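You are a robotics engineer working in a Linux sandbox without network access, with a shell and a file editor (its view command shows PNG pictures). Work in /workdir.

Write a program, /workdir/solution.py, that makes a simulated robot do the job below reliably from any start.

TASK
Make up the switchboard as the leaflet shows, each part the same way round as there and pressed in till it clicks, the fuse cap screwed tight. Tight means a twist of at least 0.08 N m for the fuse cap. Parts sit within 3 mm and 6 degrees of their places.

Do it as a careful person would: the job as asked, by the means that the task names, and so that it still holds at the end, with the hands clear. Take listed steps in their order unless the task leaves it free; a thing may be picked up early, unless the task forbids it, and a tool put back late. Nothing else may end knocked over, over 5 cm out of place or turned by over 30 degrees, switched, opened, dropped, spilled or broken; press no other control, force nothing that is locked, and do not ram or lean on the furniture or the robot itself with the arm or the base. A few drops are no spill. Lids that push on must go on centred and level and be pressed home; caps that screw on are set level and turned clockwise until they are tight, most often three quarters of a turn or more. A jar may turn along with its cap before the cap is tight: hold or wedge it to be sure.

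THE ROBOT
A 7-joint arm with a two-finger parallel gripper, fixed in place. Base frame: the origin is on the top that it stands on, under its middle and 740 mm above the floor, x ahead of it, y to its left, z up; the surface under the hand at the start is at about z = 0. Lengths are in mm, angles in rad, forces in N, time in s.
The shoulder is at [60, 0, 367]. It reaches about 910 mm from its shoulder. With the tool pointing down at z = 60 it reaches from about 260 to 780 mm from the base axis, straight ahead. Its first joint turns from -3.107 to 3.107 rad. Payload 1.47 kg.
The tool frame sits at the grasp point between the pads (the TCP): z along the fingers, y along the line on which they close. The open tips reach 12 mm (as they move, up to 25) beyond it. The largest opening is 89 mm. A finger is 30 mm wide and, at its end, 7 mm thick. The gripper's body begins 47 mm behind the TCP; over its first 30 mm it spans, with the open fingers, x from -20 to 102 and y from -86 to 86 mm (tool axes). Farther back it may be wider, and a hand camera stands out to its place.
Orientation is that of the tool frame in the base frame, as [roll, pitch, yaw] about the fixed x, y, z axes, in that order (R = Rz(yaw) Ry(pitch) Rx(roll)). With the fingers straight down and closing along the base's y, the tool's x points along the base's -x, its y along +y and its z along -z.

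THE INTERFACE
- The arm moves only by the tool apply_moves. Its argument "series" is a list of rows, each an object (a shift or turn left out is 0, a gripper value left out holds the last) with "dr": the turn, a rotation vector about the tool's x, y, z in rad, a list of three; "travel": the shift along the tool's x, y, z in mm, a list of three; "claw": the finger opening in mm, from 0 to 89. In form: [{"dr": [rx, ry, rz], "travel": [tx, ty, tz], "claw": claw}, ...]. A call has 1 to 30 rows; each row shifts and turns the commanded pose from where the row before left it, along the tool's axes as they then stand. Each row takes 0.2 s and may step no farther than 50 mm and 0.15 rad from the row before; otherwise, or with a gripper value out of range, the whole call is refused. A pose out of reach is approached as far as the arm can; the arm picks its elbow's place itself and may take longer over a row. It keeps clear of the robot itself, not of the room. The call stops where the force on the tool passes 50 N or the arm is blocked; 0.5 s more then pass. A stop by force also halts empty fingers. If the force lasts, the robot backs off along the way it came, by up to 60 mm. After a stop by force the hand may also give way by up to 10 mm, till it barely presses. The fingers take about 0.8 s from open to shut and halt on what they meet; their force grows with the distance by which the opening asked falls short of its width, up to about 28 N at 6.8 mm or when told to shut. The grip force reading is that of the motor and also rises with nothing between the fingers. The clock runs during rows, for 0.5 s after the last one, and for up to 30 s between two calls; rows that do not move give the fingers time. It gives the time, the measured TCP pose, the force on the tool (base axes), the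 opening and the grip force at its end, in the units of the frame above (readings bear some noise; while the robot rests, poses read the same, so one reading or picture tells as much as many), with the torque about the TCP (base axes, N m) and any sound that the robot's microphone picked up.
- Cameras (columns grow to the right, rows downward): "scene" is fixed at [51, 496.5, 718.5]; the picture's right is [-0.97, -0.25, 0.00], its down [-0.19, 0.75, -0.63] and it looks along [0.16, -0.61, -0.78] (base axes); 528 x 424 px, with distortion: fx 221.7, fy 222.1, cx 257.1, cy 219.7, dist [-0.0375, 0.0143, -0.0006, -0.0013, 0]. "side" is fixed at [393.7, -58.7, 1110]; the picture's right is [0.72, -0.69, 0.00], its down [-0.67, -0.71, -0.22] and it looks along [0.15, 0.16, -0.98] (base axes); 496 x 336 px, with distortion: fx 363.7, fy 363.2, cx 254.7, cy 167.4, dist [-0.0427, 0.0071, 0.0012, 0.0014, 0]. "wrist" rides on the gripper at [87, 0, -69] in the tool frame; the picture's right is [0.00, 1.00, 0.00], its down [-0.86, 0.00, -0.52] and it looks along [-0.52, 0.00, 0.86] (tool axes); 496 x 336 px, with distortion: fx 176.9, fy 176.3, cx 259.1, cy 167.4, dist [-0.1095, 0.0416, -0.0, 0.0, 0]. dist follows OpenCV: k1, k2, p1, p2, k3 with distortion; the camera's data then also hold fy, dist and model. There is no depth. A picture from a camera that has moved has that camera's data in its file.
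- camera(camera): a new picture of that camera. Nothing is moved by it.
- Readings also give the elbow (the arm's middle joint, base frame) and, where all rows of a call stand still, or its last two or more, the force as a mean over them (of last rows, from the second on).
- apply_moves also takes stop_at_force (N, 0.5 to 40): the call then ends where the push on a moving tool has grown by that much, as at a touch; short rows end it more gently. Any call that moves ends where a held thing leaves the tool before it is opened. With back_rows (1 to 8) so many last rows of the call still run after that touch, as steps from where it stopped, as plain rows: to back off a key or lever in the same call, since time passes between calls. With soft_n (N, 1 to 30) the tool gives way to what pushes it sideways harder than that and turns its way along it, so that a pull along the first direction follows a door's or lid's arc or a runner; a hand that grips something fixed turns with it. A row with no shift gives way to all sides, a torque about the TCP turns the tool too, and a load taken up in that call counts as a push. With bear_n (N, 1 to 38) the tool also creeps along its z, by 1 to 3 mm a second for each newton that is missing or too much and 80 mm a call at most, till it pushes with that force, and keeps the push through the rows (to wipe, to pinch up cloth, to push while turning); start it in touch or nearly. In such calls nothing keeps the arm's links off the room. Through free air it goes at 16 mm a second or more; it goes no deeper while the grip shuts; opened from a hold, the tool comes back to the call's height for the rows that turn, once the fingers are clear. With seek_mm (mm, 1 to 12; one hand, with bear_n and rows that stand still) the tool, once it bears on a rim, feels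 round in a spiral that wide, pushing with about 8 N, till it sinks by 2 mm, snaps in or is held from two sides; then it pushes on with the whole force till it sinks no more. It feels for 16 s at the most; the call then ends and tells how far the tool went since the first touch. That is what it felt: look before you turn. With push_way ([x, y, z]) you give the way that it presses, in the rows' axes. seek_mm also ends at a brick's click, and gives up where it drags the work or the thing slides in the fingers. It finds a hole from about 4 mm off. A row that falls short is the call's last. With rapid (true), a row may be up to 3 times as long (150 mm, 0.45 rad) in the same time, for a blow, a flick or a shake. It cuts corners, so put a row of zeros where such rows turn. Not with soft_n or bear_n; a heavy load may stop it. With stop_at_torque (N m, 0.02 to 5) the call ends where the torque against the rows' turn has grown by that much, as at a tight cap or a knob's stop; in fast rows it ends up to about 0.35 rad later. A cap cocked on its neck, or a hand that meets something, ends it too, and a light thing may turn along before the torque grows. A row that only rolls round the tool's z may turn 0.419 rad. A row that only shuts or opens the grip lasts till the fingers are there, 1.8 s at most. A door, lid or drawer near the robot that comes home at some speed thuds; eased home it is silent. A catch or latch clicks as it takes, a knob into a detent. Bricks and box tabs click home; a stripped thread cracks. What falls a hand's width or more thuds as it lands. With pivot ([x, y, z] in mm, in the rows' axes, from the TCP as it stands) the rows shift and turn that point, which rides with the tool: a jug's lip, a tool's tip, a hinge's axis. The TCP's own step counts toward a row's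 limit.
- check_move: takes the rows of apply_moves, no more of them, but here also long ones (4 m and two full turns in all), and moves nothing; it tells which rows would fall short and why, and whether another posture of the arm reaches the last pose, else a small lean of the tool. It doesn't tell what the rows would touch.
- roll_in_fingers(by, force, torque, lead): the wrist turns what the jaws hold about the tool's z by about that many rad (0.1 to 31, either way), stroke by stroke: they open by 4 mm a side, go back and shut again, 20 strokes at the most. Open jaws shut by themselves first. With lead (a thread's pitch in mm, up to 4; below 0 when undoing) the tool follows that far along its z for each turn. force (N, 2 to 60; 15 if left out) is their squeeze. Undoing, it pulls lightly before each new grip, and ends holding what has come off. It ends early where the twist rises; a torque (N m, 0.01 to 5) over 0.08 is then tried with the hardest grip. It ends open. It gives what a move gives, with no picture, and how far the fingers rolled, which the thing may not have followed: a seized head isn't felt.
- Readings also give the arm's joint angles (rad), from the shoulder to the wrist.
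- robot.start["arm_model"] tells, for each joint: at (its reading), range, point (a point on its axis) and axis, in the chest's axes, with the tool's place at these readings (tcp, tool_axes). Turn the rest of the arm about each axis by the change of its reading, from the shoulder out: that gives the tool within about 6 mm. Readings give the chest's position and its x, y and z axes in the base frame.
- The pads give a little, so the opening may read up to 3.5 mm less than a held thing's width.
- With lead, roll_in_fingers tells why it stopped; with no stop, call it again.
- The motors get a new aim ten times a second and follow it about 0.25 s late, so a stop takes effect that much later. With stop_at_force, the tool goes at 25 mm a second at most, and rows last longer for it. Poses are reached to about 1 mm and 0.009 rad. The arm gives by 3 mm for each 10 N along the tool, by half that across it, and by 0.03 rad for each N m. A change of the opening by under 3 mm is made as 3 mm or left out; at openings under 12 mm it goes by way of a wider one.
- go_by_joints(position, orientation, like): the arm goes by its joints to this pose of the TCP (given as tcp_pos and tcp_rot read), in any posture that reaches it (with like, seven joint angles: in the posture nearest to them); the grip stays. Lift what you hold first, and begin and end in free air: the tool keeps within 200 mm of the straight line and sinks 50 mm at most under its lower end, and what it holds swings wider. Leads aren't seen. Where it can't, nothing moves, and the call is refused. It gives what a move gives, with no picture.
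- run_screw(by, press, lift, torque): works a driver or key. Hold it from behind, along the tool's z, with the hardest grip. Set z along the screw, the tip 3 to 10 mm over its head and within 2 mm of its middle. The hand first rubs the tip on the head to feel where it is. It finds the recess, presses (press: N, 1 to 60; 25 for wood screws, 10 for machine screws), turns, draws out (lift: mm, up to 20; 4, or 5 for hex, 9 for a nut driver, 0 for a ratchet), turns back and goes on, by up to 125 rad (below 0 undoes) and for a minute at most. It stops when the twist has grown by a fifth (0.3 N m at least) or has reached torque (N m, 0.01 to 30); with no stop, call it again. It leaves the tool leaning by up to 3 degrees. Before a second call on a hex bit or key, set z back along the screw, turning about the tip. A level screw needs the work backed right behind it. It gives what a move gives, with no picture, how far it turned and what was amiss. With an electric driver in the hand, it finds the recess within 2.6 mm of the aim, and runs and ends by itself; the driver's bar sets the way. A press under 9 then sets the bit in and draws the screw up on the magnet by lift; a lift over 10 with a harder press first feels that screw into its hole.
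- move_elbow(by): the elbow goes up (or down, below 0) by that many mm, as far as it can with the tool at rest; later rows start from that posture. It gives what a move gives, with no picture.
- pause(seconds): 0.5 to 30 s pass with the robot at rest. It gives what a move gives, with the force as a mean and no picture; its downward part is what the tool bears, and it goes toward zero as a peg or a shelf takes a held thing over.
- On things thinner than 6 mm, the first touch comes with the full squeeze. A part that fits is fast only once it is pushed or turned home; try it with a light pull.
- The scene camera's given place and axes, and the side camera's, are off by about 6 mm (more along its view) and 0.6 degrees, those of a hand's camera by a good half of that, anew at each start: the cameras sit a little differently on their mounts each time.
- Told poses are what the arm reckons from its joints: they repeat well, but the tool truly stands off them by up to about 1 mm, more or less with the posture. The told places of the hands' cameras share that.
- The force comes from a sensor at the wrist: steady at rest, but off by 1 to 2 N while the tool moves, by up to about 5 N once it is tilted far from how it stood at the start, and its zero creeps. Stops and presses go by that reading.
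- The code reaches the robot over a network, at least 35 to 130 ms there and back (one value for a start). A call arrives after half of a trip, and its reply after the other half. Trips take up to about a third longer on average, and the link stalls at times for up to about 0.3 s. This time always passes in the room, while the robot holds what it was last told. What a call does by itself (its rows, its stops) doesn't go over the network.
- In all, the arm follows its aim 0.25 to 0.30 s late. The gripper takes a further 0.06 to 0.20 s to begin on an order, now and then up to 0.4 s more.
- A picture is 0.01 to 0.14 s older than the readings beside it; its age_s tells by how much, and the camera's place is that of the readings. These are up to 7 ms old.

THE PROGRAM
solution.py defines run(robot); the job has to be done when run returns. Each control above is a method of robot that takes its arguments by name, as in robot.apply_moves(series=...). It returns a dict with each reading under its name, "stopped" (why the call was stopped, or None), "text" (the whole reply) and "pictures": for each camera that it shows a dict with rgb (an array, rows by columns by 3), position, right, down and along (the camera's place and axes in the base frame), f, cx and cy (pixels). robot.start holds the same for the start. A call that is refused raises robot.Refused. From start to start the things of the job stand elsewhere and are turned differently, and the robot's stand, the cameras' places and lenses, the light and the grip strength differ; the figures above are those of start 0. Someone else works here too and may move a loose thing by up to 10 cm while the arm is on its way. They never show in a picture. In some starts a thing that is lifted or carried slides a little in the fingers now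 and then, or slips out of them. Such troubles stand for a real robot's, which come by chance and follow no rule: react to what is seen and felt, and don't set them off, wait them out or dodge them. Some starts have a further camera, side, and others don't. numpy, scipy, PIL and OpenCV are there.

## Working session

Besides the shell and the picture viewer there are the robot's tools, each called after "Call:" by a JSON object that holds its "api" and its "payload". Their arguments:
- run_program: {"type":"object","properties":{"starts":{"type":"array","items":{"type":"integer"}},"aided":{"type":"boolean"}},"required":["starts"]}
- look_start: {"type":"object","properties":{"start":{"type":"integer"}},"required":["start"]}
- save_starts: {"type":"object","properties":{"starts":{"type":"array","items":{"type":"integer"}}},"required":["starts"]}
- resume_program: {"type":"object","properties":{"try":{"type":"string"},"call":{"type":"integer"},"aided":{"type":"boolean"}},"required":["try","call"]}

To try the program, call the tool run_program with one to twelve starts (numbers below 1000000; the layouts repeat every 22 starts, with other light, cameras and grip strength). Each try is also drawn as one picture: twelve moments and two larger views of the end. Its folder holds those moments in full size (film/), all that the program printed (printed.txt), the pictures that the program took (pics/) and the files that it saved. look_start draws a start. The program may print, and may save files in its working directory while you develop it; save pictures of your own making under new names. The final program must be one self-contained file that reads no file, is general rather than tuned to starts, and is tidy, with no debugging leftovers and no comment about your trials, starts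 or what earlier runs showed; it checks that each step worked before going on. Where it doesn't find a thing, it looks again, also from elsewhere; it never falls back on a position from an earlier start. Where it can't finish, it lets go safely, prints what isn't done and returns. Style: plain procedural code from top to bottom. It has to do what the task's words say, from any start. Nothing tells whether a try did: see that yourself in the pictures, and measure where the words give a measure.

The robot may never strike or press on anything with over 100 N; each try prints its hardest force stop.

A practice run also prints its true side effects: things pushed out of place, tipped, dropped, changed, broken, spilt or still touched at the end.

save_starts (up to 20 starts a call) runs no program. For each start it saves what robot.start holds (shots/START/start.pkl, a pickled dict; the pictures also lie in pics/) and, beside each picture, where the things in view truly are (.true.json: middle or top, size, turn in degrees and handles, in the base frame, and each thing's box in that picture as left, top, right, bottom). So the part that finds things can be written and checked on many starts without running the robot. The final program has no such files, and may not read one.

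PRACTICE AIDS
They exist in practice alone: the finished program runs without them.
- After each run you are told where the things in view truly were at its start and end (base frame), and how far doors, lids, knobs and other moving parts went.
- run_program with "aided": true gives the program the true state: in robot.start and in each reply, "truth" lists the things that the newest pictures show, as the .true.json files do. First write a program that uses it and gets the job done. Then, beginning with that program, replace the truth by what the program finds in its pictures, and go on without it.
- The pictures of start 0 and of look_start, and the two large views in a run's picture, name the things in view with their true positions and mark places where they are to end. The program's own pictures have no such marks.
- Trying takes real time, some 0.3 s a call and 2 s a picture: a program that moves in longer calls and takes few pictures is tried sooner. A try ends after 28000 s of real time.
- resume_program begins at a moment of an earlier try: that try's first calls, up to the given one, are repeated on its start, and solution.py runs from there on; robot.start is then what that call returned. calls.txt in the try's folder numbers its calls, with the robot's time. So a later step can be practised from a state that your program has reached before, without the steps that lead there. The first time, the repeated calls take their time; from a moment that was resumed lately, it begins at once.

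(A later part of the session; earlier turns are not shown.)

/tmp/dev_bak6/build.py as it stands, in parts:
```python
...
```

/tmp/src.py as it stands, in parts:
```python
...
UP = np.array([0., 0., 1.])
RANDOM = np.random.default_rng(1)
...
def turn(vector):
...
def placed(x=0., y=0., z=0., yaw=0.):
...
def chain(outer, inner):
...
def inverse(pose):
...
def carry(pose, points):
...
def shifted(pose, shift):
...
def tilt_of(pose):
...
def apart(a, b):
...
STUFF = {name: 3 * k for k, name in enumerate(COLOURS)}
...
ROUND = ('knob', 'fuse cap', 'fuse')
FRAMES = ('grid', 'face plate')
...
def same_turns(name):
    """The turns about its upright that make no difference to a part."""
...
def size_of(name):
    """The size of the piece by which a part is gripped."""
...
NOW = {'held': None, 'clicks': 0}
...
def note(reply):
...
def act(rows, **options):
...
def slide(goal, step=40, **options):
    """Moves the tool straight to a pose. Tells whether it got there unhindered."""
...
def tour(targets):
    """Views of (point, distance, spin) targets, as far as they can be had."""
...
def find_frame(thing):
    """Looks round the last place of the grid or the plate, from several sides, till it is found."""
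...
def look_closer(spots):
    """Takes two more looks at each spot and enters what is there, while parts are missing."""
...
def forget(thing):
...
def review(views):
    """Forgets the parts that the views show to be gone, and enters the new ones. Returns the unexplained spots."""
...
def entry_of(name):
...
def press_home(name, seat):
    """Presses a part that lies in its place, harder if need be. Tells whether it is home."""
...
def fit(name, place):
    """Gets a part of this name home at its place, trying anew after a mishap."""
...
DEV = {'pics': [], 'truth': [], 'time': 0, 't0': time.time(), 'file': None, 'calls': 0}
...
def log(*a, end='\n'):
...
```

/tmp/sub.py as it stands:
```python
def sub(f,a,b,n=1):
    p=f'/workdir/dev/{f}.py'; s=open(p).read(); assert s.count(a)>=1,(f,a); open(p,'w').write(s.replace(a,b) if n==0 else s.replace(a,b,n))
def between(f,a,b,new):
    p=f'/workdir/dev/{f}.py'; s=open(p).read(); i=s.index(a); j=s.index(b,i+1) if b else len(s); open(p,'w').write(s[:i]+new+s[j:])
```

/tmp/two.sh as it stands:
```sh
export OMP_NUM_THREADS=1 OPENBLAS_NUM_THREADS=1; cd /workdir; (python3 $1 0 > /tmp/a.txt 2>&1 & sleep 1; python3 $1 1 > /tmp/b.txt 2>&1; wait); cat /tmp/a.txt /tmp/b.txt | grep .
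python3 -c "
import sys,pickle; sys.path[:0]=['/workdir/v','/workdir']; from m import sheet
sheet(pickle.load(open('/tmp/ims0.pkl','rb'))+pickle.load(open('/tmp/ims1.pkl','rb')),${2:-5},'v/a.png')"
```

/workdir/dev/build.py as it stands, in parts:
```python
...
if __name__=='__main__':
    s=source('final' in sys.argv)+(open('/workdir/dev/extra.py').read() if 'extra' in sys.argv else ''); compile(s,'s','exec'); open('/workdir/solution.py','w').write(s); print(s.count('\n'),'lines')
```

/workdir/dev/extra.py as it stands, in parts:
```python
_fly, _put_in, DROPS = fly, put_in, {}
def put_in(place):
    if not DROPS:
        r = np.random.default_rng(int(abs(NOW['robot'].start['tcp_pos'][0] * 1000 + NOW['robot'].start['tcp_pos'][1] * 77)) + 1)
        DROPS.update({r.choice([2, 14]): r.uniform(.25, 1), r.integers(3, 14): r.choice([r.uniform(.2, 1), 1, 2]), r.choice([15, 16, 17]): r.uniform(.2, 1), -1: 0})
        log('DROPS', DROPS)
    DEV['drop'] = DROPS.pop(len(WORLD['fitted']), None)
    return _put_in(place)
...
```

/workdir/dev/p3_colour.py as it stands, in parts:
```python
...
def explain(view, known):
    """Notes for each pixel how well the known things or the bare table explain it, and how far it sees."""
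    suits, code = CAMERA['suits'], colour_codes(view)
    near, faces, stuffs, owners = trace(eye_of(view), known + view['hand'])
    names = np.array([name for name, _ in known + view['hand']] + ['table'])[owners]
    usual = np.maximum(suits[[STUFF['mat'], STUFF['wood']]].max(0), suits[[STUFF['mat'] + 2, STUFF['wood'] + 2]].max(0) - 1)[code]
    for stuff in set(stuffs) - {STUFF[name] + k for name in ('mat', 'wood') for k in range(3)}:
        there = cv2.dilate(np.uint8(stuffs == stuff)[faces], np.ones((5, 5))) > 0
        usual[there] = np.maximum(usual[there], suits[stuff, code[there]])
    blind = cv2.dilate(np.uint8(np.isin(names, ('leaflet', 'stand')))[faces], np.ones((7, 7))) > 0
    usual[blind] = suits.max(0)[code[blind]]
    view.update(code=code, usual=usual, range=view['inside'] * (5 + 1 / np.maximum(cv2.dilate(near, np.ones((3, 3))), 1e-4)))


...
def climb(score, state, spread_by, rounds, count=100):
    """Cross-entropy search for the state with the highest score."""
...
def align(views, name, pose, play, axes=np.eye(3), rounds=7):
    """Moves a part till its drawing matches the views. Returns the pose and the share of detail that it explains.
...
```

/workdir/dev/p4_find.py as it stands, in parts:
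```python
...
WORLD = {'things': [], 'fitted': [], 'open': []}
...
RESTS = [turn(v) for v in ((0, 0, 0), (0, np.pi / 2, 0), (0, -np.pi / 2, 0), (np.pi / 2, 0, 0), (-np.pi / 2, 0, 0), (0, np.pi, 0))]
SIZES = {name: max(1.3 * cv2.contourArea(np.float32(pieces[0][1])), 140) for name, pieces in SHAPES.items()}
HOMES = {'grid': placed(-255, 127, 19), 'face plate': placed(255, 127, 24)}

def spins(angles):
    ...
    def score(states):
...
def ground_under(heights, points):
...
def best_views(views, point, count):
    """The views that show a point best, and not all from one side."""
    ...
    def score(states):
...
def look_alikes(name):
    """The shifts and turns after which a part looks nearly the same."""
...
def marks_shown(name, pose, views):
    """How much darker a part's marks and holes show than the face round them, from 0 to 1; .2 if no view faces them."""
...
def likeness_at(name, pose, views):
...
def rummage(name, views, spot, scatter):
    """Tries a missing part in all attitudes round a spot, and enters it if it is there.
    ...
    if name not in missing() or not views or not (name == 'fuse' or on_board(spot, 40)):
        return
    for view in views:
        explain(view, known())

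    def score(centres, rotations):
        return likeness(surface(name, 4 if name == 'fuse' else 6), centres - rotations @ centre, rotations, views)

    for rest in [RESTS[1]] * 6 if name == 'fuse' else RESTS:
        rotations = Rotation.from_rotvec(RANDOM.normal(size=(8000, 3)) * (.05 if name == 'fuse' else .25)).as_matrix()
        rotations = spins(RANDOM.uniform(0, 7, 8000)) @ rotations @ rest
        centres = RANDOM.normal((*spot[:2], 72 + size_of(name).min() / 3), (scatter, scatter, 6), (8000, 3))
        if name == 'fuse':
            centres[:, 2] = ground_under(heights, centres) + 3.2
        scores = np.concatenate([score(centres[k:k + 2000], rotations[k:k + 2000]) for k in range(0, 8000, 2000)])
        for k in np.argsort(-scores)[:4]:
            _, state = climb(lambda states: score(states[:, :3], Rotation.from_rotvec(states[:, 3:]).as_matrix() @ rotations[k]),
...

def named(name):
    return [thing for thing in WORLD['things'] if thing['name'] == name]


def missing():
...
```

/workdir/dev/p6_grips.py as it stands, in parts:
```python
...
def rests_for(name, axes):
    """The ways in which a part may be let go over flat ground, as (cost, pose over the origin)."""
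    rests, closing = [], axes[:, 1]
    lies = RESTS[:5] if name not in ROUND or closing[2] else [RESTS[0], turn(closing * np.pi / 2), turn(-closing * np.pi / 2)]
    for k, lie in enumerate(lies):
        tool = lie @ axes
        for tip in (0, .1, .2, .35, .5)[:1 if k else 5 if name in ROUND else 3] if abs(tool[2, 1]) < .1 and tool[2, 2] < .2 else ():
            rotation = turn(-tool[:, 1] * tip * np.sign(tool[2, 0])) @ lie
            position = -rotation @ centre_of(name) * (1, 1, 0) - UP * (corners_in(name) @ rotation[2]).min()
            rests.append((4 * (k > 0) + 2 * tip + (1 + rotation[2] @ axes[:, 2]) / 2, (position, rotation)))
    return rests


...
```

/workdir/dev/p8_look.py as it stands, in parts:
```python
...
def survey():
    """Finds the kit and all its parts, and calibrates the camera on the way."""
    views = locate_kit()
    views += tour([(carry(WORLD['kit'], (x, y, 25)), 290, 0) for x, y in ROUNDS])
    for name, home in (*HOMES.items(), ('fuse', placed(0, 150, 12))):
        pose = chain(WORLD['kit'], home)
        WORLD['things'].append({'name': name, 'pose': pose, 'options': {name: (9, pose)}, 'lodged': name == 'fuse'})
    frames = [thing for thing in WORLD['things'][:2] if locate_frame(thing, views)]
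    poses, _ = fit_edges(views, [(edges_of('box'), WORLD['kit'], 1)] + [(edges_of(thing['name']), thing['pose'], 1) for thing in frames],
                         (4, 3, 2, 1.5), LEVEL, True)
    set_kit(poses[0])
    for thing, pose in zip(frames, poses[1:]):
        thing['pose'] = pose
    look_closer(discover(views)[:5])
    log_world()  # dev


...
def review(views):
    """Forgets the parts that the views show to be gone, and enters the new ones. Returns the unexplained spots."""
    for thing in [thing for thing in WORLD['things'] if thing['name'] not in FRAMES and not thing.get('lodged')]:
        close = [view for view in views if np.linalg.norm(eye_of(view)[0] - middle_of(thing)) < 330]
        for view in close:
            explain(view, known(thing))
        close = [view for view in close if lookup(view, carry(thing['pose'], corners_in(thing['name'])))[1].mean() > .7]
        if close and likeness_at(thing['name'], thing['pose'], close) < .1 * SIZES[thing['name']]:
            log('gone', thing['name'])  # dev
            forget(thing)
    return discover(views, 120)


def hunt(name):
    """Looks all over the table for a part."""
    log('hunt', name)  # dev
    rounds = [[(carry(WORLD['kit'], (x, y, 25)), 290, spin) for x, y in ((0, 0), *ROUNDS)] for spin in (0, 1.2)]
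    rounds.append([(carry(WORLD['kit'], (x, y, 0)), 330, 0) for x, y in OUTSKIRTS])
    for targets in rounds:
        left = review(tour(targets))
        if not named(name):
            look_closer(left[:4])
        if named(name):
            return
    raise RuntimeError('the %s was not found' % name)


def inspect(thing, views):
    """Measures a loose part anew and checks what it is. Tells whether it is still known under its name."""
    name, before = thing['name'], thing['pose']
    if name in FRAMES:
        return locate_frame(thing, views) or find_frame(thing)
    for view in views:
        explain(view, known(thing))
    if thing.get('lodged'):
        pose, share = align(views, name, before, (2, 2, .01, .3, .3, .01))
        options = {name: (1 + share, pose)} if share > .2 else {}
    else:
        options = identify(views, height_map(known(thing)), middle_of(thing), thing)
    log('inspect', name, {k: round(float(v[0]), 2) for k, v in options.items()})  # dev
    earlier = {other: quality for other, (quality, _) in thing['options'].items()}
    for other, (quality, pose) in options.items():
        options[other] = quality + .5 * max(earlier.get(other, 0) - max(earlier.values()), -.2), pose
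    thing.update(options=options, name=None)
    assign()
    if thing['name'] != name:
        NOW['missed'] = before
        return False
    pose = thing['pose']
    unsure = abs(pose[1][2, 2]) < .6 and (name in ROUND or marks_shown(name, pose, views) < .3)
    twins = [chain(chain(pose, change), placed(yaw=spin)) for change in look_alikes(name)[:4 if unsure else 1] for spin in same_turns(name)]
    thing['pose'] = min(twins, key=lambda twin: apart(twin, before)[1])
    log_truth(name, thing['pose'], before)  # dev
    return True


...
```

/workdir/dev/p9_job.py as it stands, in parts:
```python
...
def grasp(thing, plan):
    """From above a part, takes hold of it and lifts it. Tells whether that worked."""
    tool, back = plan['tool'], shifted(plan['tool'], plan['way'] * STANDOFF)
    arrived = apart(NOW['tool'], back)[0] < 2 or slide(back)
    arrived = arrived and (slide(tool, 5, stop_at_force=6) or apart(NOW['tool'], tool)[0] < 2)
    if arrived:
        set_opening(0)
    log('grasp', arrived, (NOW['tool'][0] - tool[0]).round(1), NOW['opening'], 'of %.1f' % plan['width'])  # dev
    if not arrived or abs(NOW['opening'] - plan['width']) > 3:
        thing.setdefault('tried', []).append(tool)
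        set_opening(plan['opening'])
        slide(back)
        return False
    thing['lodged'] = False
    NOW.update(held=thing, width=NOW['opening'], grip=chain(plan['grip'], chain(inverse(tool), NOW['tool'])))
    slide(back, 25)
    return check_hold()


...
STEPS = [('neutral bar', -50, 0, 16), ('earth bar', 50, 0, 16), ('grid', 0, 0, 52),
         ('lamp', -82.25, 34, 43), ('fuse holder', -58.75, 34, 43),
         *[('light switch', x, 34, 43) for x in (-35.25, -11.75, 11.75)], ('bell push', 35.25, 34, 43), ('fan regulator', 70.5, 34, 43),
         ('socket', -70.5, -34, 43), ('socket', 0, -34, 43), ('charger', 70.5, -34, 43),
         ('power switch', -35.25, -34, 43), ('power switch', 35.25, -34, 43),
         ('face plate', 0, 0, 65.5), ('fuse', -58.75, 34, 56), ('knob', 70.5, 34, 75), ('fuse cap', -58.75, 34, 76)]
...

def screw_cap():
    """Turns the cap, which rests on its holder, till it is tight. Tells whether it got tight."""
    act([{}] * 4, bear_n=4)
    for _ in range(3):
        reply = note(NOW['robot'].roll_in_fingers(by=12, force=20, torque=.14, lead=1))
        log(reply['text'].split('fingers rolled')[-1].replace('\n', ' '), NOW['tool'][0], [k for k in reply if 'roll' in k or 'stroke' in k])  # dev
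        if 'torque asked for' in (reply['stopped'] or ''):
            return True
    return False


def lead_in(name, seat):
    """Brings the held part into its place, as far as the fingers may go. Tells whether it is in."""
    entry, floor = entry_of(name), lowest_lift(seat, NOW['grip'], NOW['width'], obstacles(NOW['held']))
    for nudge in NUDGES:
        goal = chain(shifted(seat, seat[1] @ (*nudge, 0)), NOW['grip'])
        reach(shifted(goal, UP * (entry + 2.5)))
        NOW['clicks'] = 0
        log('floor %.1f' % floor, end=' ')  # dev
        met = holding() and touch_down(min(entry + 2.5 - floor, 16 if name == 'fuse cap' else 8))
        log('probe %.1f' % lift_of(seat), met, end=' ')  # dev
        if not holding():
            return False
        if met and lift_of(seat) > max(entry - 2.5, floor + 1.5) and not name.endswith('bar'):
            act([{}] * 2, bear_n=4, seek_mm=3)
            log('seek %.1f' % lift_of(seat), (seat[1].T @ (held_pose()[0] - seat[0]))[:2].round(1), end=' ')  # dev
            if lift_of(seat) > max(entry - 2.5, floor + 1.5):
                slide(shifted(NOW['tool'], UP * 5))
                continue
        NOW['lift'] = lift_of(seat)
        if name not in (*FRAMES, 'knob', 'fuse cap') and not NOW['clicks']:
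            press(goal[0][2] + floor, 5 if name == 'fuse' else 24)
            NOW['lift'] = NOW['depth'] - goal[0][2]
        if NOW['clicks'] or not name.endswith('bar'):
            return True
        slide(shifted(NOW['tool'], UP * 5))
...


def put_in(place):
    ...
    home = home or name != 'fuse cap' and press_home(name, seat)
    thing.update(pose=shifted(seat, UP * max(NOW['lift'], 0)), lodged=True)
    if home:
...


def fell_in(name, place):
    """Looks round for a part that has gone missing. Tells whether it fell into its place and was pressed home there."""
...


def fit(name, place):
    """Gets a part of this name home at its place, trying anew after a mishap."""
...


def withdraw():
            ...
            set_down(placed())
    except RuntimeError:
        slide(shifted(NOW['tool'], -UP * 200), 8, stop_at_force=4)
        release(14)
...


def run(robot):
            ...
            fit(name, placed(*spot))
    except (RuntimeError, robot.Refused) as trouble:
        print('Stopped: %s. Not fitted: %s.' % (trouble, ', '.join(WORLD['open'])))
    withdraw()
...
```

```bash
cd /workdir; export OMP_NUM_THREADS=1 OPENBLAS_NUM_THREADS=1; python3 - <<'E'
exec(open('/tmp/sub.py').read())
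sub('p3_colour',"""        usual[there] = np.maximum(usual[there], suits[stuff, code[there]])
""","""        shaded = stuff + (stuff == STUFF['cream'] and len(WORLD['fitted']) > 2)
        usual[there] = np.maximum(usual[there], suits[stuff:shaded + 1, code[there]].max(0))
""")
between('p4_find',"    for rest in [RESTS[1]] * 6","def named(",'''    def quality(fit):
        match = likeness_at(name, fit[0], views) / SIZES[name]
        return fit[1] + .4 * marks_shown(name, fit[0], views) + min(.3 * match, 2 * match, .2)

    for rest in [RESTS[1]] * 6 if name == 'fuse' else [RESTS[0], *RESTS]:
        tips = RANDOM.normal(size=(12000, 3)) * RANDOM.choice((0, 0, .4), (12000, 1))
        rotations = spins(RANDOM.uniform(0, 7, 12000)) @ Rotation.from_rotvec(tips).as_matrix() @ rest
        centres = RANDOM.normal((*spot[:2], 72 + size_of(name).min() / 3), (scatter, scatter, 8), (12000, 3))
        if name == 'fuse':
            centres[:, 2] = ground_under(heights, centres) + 3.2
        scores = np.concatenate([score(centres[k:k + 2000], rotations[k:k + 2000]) for k in range(0, 12000, 2000)])
        for k in np.argsort(-scores)[:5]:
            _, state = climb(lambda states: score(states[:, :3], Rotation.from_rotvec(states[:, 3:]).as_matrix() @ rotations[k]),
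                             (*centres[k], 0, 0, 0), np.array([4, 4, 4, .2, .2, .2]) / (3 if name == 'fuse' else 1), 8, 80)
            rotation = turn(state[3:]) @ rotations[k]
            fits.append(align(views, name, (state[:3] - rotation @ centre, rotation), np.full(6, 3), rounds=12))
    pose, share = max((align(views, name, chain(rough, change), np.full(6, 3), rounds=12)
                       for rough, _ in sorted(fits, key=quality)[-5:] for change in look_alikes(name)), key=quality)
    log('rummage share %.2f like %.2f marks %.2f' % (share, likeness_at(name, pose, views) / SIZES[name], marks_shown(name, pose, views)), carry(inverse(WORLD['kit']), carry(pose, centre)).round(), 't%d' % np.degrees(tilt_of(pose)))  # dev
    DEV['last'] = pose  # dev
    if share > .65 and quality((pose, share)) > .85:
        WORLD['things'].append({'name': name, 'pose': pose, 'options': {name: (1 + share, pose)}, 'play': (2, 2, .5, .5, .5, .5)})


''')
E
bash /tmp/two.sh dev/k9.py 6 | sed 's/lost.*true//' | paste - - | sed 's/->.*tilt [0-9]*//'
```

```text
start46 lamp  [([-49.0, 48.0, 82.0], 180)] rummage share 0.38 like 0.01 marks 0.20 [-44.  46.  66.] t161	plan []    8.5s
start44 fan regulator  [([30.0, 31.0, 97.0], 5)] rummage share 0.86 like 0.22 marks 0.38 [30. 32. 94.] t6	plan (np.float64(0.3), True)    15.3s
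start36 socket  [([-70.0, -34.0, 60.0], 0)] rummage share 0.90 like 0.20 marks 0.75 [-70. -34.  60.] t0	plan (np.float64(-0.3), False)    12.3s
start59 lamp  [([-96.0, 33.0, 76.0], 85)] rummage share 0.81 like 0.92 marks 0.20 [-95.  33.  76.] t81	plan (np.float64(0.7), True)    8.1s
start32 fuse holder  [([-62.0, 33.0, 82.0], 12)] rummage share 0.43 like 0.10 marks 0.49 [-49.  26.  33.] t38	plan []    8.5s
start48 lamp  [([-91.0, 35.0, 76.0], 85)] rummage share 0.82 like 0.84 marks 0.20 [-90.  35.  76.] t80	plan (np.float64(0.7), True)    8.5s
start34 fuse  [([-53.0, 15.0, 79.0], 91)] rummage share 0.78 like 0.52 marks 0.20 [-54.  14.  78.] t86	plan (np.float64(3.5), True)    7.4s
start42 fuse holder  [([60.0, 31.0, 38.0], 83)] rummage share 0.46 like 0.46 marks 0.20 [72. 47. 57.] t96	plan []    9.2s
start55 fuse holder  [([-60.0, 30.0, 81.0], 21)] rummage share 0.74 like -0.13 marks 0.79 [-60.  30.  80.] t23	plan []    8.5s
start44 power switch  [([32.0, -38.0, 82.0], 55)] rummage share 0.77 like 0.35 marks 0.37 [ 35. -38.  82.] t56	plan (np.float64(0.5), True)    9.2s
start39 charger  [([92.0, -39.0, 81.0], 0)] rummage share 0.77 like 0.70 marks 0.20 [ 93. -40.  81.] t2	plan (np.float64(-0.3), False)    13.2s
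start61 socket  [([2.0, -38.0, 79.0], 35), ([-71.0, -34.0, 59.0], 0)] rummage share 0.87 like 0.10 marks 0.67 [  2. -38.  79.] t34	plan (np.float64(0.4), True)    13.9s
start32 power switch  [([-8.0, 1.0, 91.0], 47), ([-35.0, -35.0, 61.0], 0)] rummage share 0.69 like 0.40 marks 0.53 [-8.  5. 90.] t48	plan (np.float64(0.4), True)    10.1s
start59 knob  [] rummage share 0.45 like 1.03 marks 0.20 [140.  -1.  53.] t33	plan []    6.9s
start51 fuse  [([-37.0, 1.0, 77.0], 90)] rummage share 0.69 like 0.70 marks 0.20 [-38.   2.  77.] t91	plan (np.float64(6.6), True)    15.2s
start36 knob  [] rummage share 0.00 like 0.00 marks 0.20 [62. 37. 57.] t172	plan []    2.2s
```

```bash
cd /workdir; export OMP_NUM_THREADS=1 OPENBLAS_NUM_THREADS=1; grep -h -A6 '^== 18' runs/02[34]_*/log.txt | grep -E 'rad|roll' | cut -c1-260 | head -12; python3 - <<'E'
exec(open('/tmp/sub.py').read())
sub('p4_find',"'play': (2, 2, .5, .5, .5, .5)})","'play': WEDGED})")
sub('p4_find',"HOMES = {","# How far a part that does not lie on flat ground may have shifted and turned since it was last seen.\nIN_HOLE, WEDGED = (2, 2, .01, .3, .3, .01), (2, 2, .5, .5, .5, .5)\nHOMES = {")
sub('p8_look',"'lodged': name == 'fuse'})","'play': IN_HOLE})")
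sub('p8_look',"not thing.get('lodged')]","not thing.get('play')]")
sub('p8_look',"""    if thing.get('lodged'):
        pose, share = align(views, name, before, (2, 2, .01, .3, .3, .01))""","""    if thing.get('play') and len(thing.get('tried', [])) < 4:
        pose, share = align(views, name, before, thing['play'])""")
sub('p9_job',"thing['lodged'] = False","thing.update(play=None, tried=[])")
sub('p9_job',"lodged=True)","play=IN_HOLE)")
sub('p8_look',"""        left = review(tour(targets))
        if not named(name):
            look_closer(left[:4])
""","""        views = tour(targets)
        left = review(views)
        for target, _, _ in targets:
            rummage(name, best_views(views, target + UP * 50, 3), target, 60)
        if not named(name):
            look_closer(left[:4])
""")
between('p9_job',"    if name in FRAMES:\n        thing, = named(name)","def fit(name",'''    if name in FRAMES:
        find_frame(*named(name))
    else:
        views = tour([((*last[0][:2], 25), 300, spin) for spin in (-1.3, 0, 1.3)])
        left = review(views)
        rummage(name, views, last[0], 45 if name == 'fuse' else 25)
        look_closer(left[:3])
    inside = [thing for thing in named(name) if lies_in(name, thing['pose'], seat)]
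    hidden = name in missing() and np.hypot(*(last[0] - seat[0])[:2]) < 40
    NOW['lift'] = entry_of(name) + 5
    home = (inside or hidden) and name != 'fuse cap' and not name.endswith('bar') and press_home(name, seat)
    if home and inside:
        forget(inside[0])
    return home


''')
sub('p9_job',"def fell_in(",'''def lies_in(name, pose, seat):
    """Whether a part lies in the mouth of its place, or deeper."""
    mouth = shifted(seat, UP * np.clip((pose[0] - seat[0])[2], 0, entry_of(name) + 2))
    offsets = [apart(chain(pose, placed(yaw=spin)), mouth) for spin in same_turns(name)]
    return any(distance < (5 if name == 'face plate' else 2) and angle < (.2 if name in ROUND else .1) for distance, angle in offsets)


def fell_in(''')
sub('p6_grips',"[:1 if k else 5 if name in ROUND else 3]","[:1 if k or name == 'fuse' else 5 if name in ROUND else 3]")
E
grep -n "lodged" dev/p*.py
```

```text
fly 1 2 #132 grip 0.75 0.78  [-0.9  0.6  1.3] [-0.  2. -0.] board 0.68 [1.3 0.2] -0.69 floor -1.5 probe 3.0 True : 12.008 strokes: 5 [479.5 -59.  106.3] ['fingers rolled', 'strokes']
[stop: the twist at the wrist rose to the torque asked for] : 0.367 strokes: 2 stopped: the twist at the wrist rose to the torque asked for [479.6 -59.6 106.4] ['fingers rolled', 'strokes']
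```

```bash
cd /workdir; for d in runs/02[0-4]_*; do awk '/^== 18/,0' $d/log.txt | grep -oE 'probe [-0-9.]+|: [0-9.]+ strokes|seek [-0-9.]+' | sed 's/ strokes//' | tr '\n' ' ' | sed "s|^|${d#runs/} |"; echo; done | grep probe | sed 's/_start/ /' | paste - - - | column -t -s$'\t'; grep -h -B2 -A3 'fingers rolled' runs/017*/printed.txt runs/016*/printed.txt 2>/dev/null | head; ls runs/023_* -d | head -3; tail -5 runs/023_start24/calls.txt 2>/dev/null
```

```text
bash: column: command not found
ls: cannot access 'runs/023_*': No such file or directory
```

```bash
cd /workdir; ls runs | tr '\n' ' ' | tail -c 900; echo; for d in runs/0[12]*; do [ -f $d/log.txt ] && awk '/^== 18/,0' $d/log.txt | grep -oE 'probe [-0-9.]+|[0-9.]+ strokes|seek [-0-9.]+' | sed 's/ strokes//' | tr '\n' ' ' | sed "s|^|${d#runs/} |"; echo; done | grep probe | sed 's/_start/ /' | paste - - - -
```

```text
002_start1 004_start14 005_start14 006_start14 007_start14 008_start14 009_start14 010_start14 011_start14 012_start14 013_start14 014_start14 015_start0 015_start11 015_start12 015_start13 015_start3 015_start9 016_start1 016_start10 016_start18 016_start20 016_start21 016_start5 016_start6 016_start8 017_start0 017_start14 018_start1 018_start11 018_start13 018_start3 018_start5 018_start9 019_start22 019_start23 019_start25 019_start27 019_start28 019_start30 019_start31 019_start33 019_start34 019_start35 019_start40 019_start43 020_start27 021_start27 022_start24 022_start26 022_start29 022_start32 022_start34 022_start35 022_start36 022_start37 022_start38 022_start39 022_start41 022_start42 024_start32 024_start34 024_start36 024_start39 024_start42 024_start44 024_start46 024_start48 024_start51 024_start55 024_start59 024_start61 
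017 14 probe 1.2 	019 22 probe 3.2 12.008 0.349 	019 23 probe 2.5 12.008 0.367 	019 25 probe 3.4 12.008 0.367 
019 28 probe 2.5 12.008 0.367 	019 30 probe 2.5 12.008 0.367 	019 31 probe 2.6 12.008 0.349 	019 33 probe 3.4 12.008 0.541 
019 35 probe 2.9 12.008 0.367 	019 40 probe 3.2 12.008 0.367 	019 43 probe 3.0 12.008 0.367 	022 24 probe 2.5 12.008 0.349 
022 26 probe 3.1 12.008 0.367 	022 29 probe 2.4 12.008 1.955 	022 35 probe 2.4 12.008 0.349 	022 37 probe 2.4 12.008 0.017 
022 38 probe 3.0 12.008 0.349 	022 41 probe 2.8 12.008 0.349 	024 39 probe 3.1 12.008 0.349 	024 59 probe 3.0 12.008 0.367 
024 61 probe 2.4 12.008 0.349 			
```

```bash
cd /workdir; export OMP_NUM_THREADS=1 OPENBLAS_NUM_THREADS=1; python3 - <<'E'
exec(open('/tmp/sub.py').read())
between('p9_job',"def screw_cap(","def lead_in(",'''def screw_cap():
    """Turns the cap, which rests on its holder, till it is tight; one that binds early is undone first. Tells whether it got tight."""
    act([{}] * 4, bear_n=4)
    rolled = 0
    for _ in range(5):
        reply = note(NOW['robot'].roll_in_fingers(by=12, force=20, torque=.14, lead=1))
        rolled += reply['fingers rolled']
        log('rolled', rolled, NOW['tool'][0])  # dev
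        if 'torque asked for' in (reply['stopped'] or ''):
            if rolled > 4:
                return True
            note(NOW['robot'].roll_in_fingers(by=-rolled - 2, force=20, lead=-1))
            rolled = 0
    return False


''')
sub('p9_job',"    except (RuntimeError, robot.Refused) as trouble:\n","    except Exception as trouble:\n        import traceback; log(traceback.format_exc())  # dev\n")
sub('p9_job',"    except RuntimeError:\n        slide(shifted(NOW['tool'], -UP * 200)","    except Exception:\n        slide(shifted(NOW['tool'], -UP * 200)")
s=open('/workdir/dev/extra.py').read()
i=s.index("        DROPS.update"); j=s.index("        log('DROPS'")
open('/workdir/dev/extra.py','w').write(s[:i]+"        DROPS.update({r.integers(3, 14): r.choice([r.uniform(.75, 1), 1, 2, None, None, None]), 15: r.choice([r.uniform(.02, .3), r.uniform(.3, 1)]), -1: 0})\n"+s[j:])
E
python3 - <<'E'
exec(open('/workdir/dev/p9_job.py').read().split('STEPS =')[1].split('# How far')[0].join(['STEPS =','']))
print([(k,s[0]) for k,s in enumerate(STEPS)])
E
```

```text
[(0, 'neutral bar'), (1, 'earth bar'), (2, 'grid'), (3, 'lamp'), (4, 'fuse holder'), (5, 'light switch'), (6, 'light switch'), (7, 'light switch'), (8, 'bell push'), (9, 'fan regulator'), (10, 'socket'), (11, 'socket'), (12, 'charger'), (13, 'power switch'), (14, 'power switch'), (15, 'face plate'), (16, 'fuse'), (17, 'knob'), (18, 'fuse cap')]
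```

```bash
cd /workdir; sed -i 's/, 15: r.choice/, 16: r.choice/; s/r.integers(3, 14)/r.integers(3, 15)/' dev/extra.py; python3 dev/build.py extra; python3 -m pyflakes solution.py 2>/dev/null | head
```

```text
1875 lines
```

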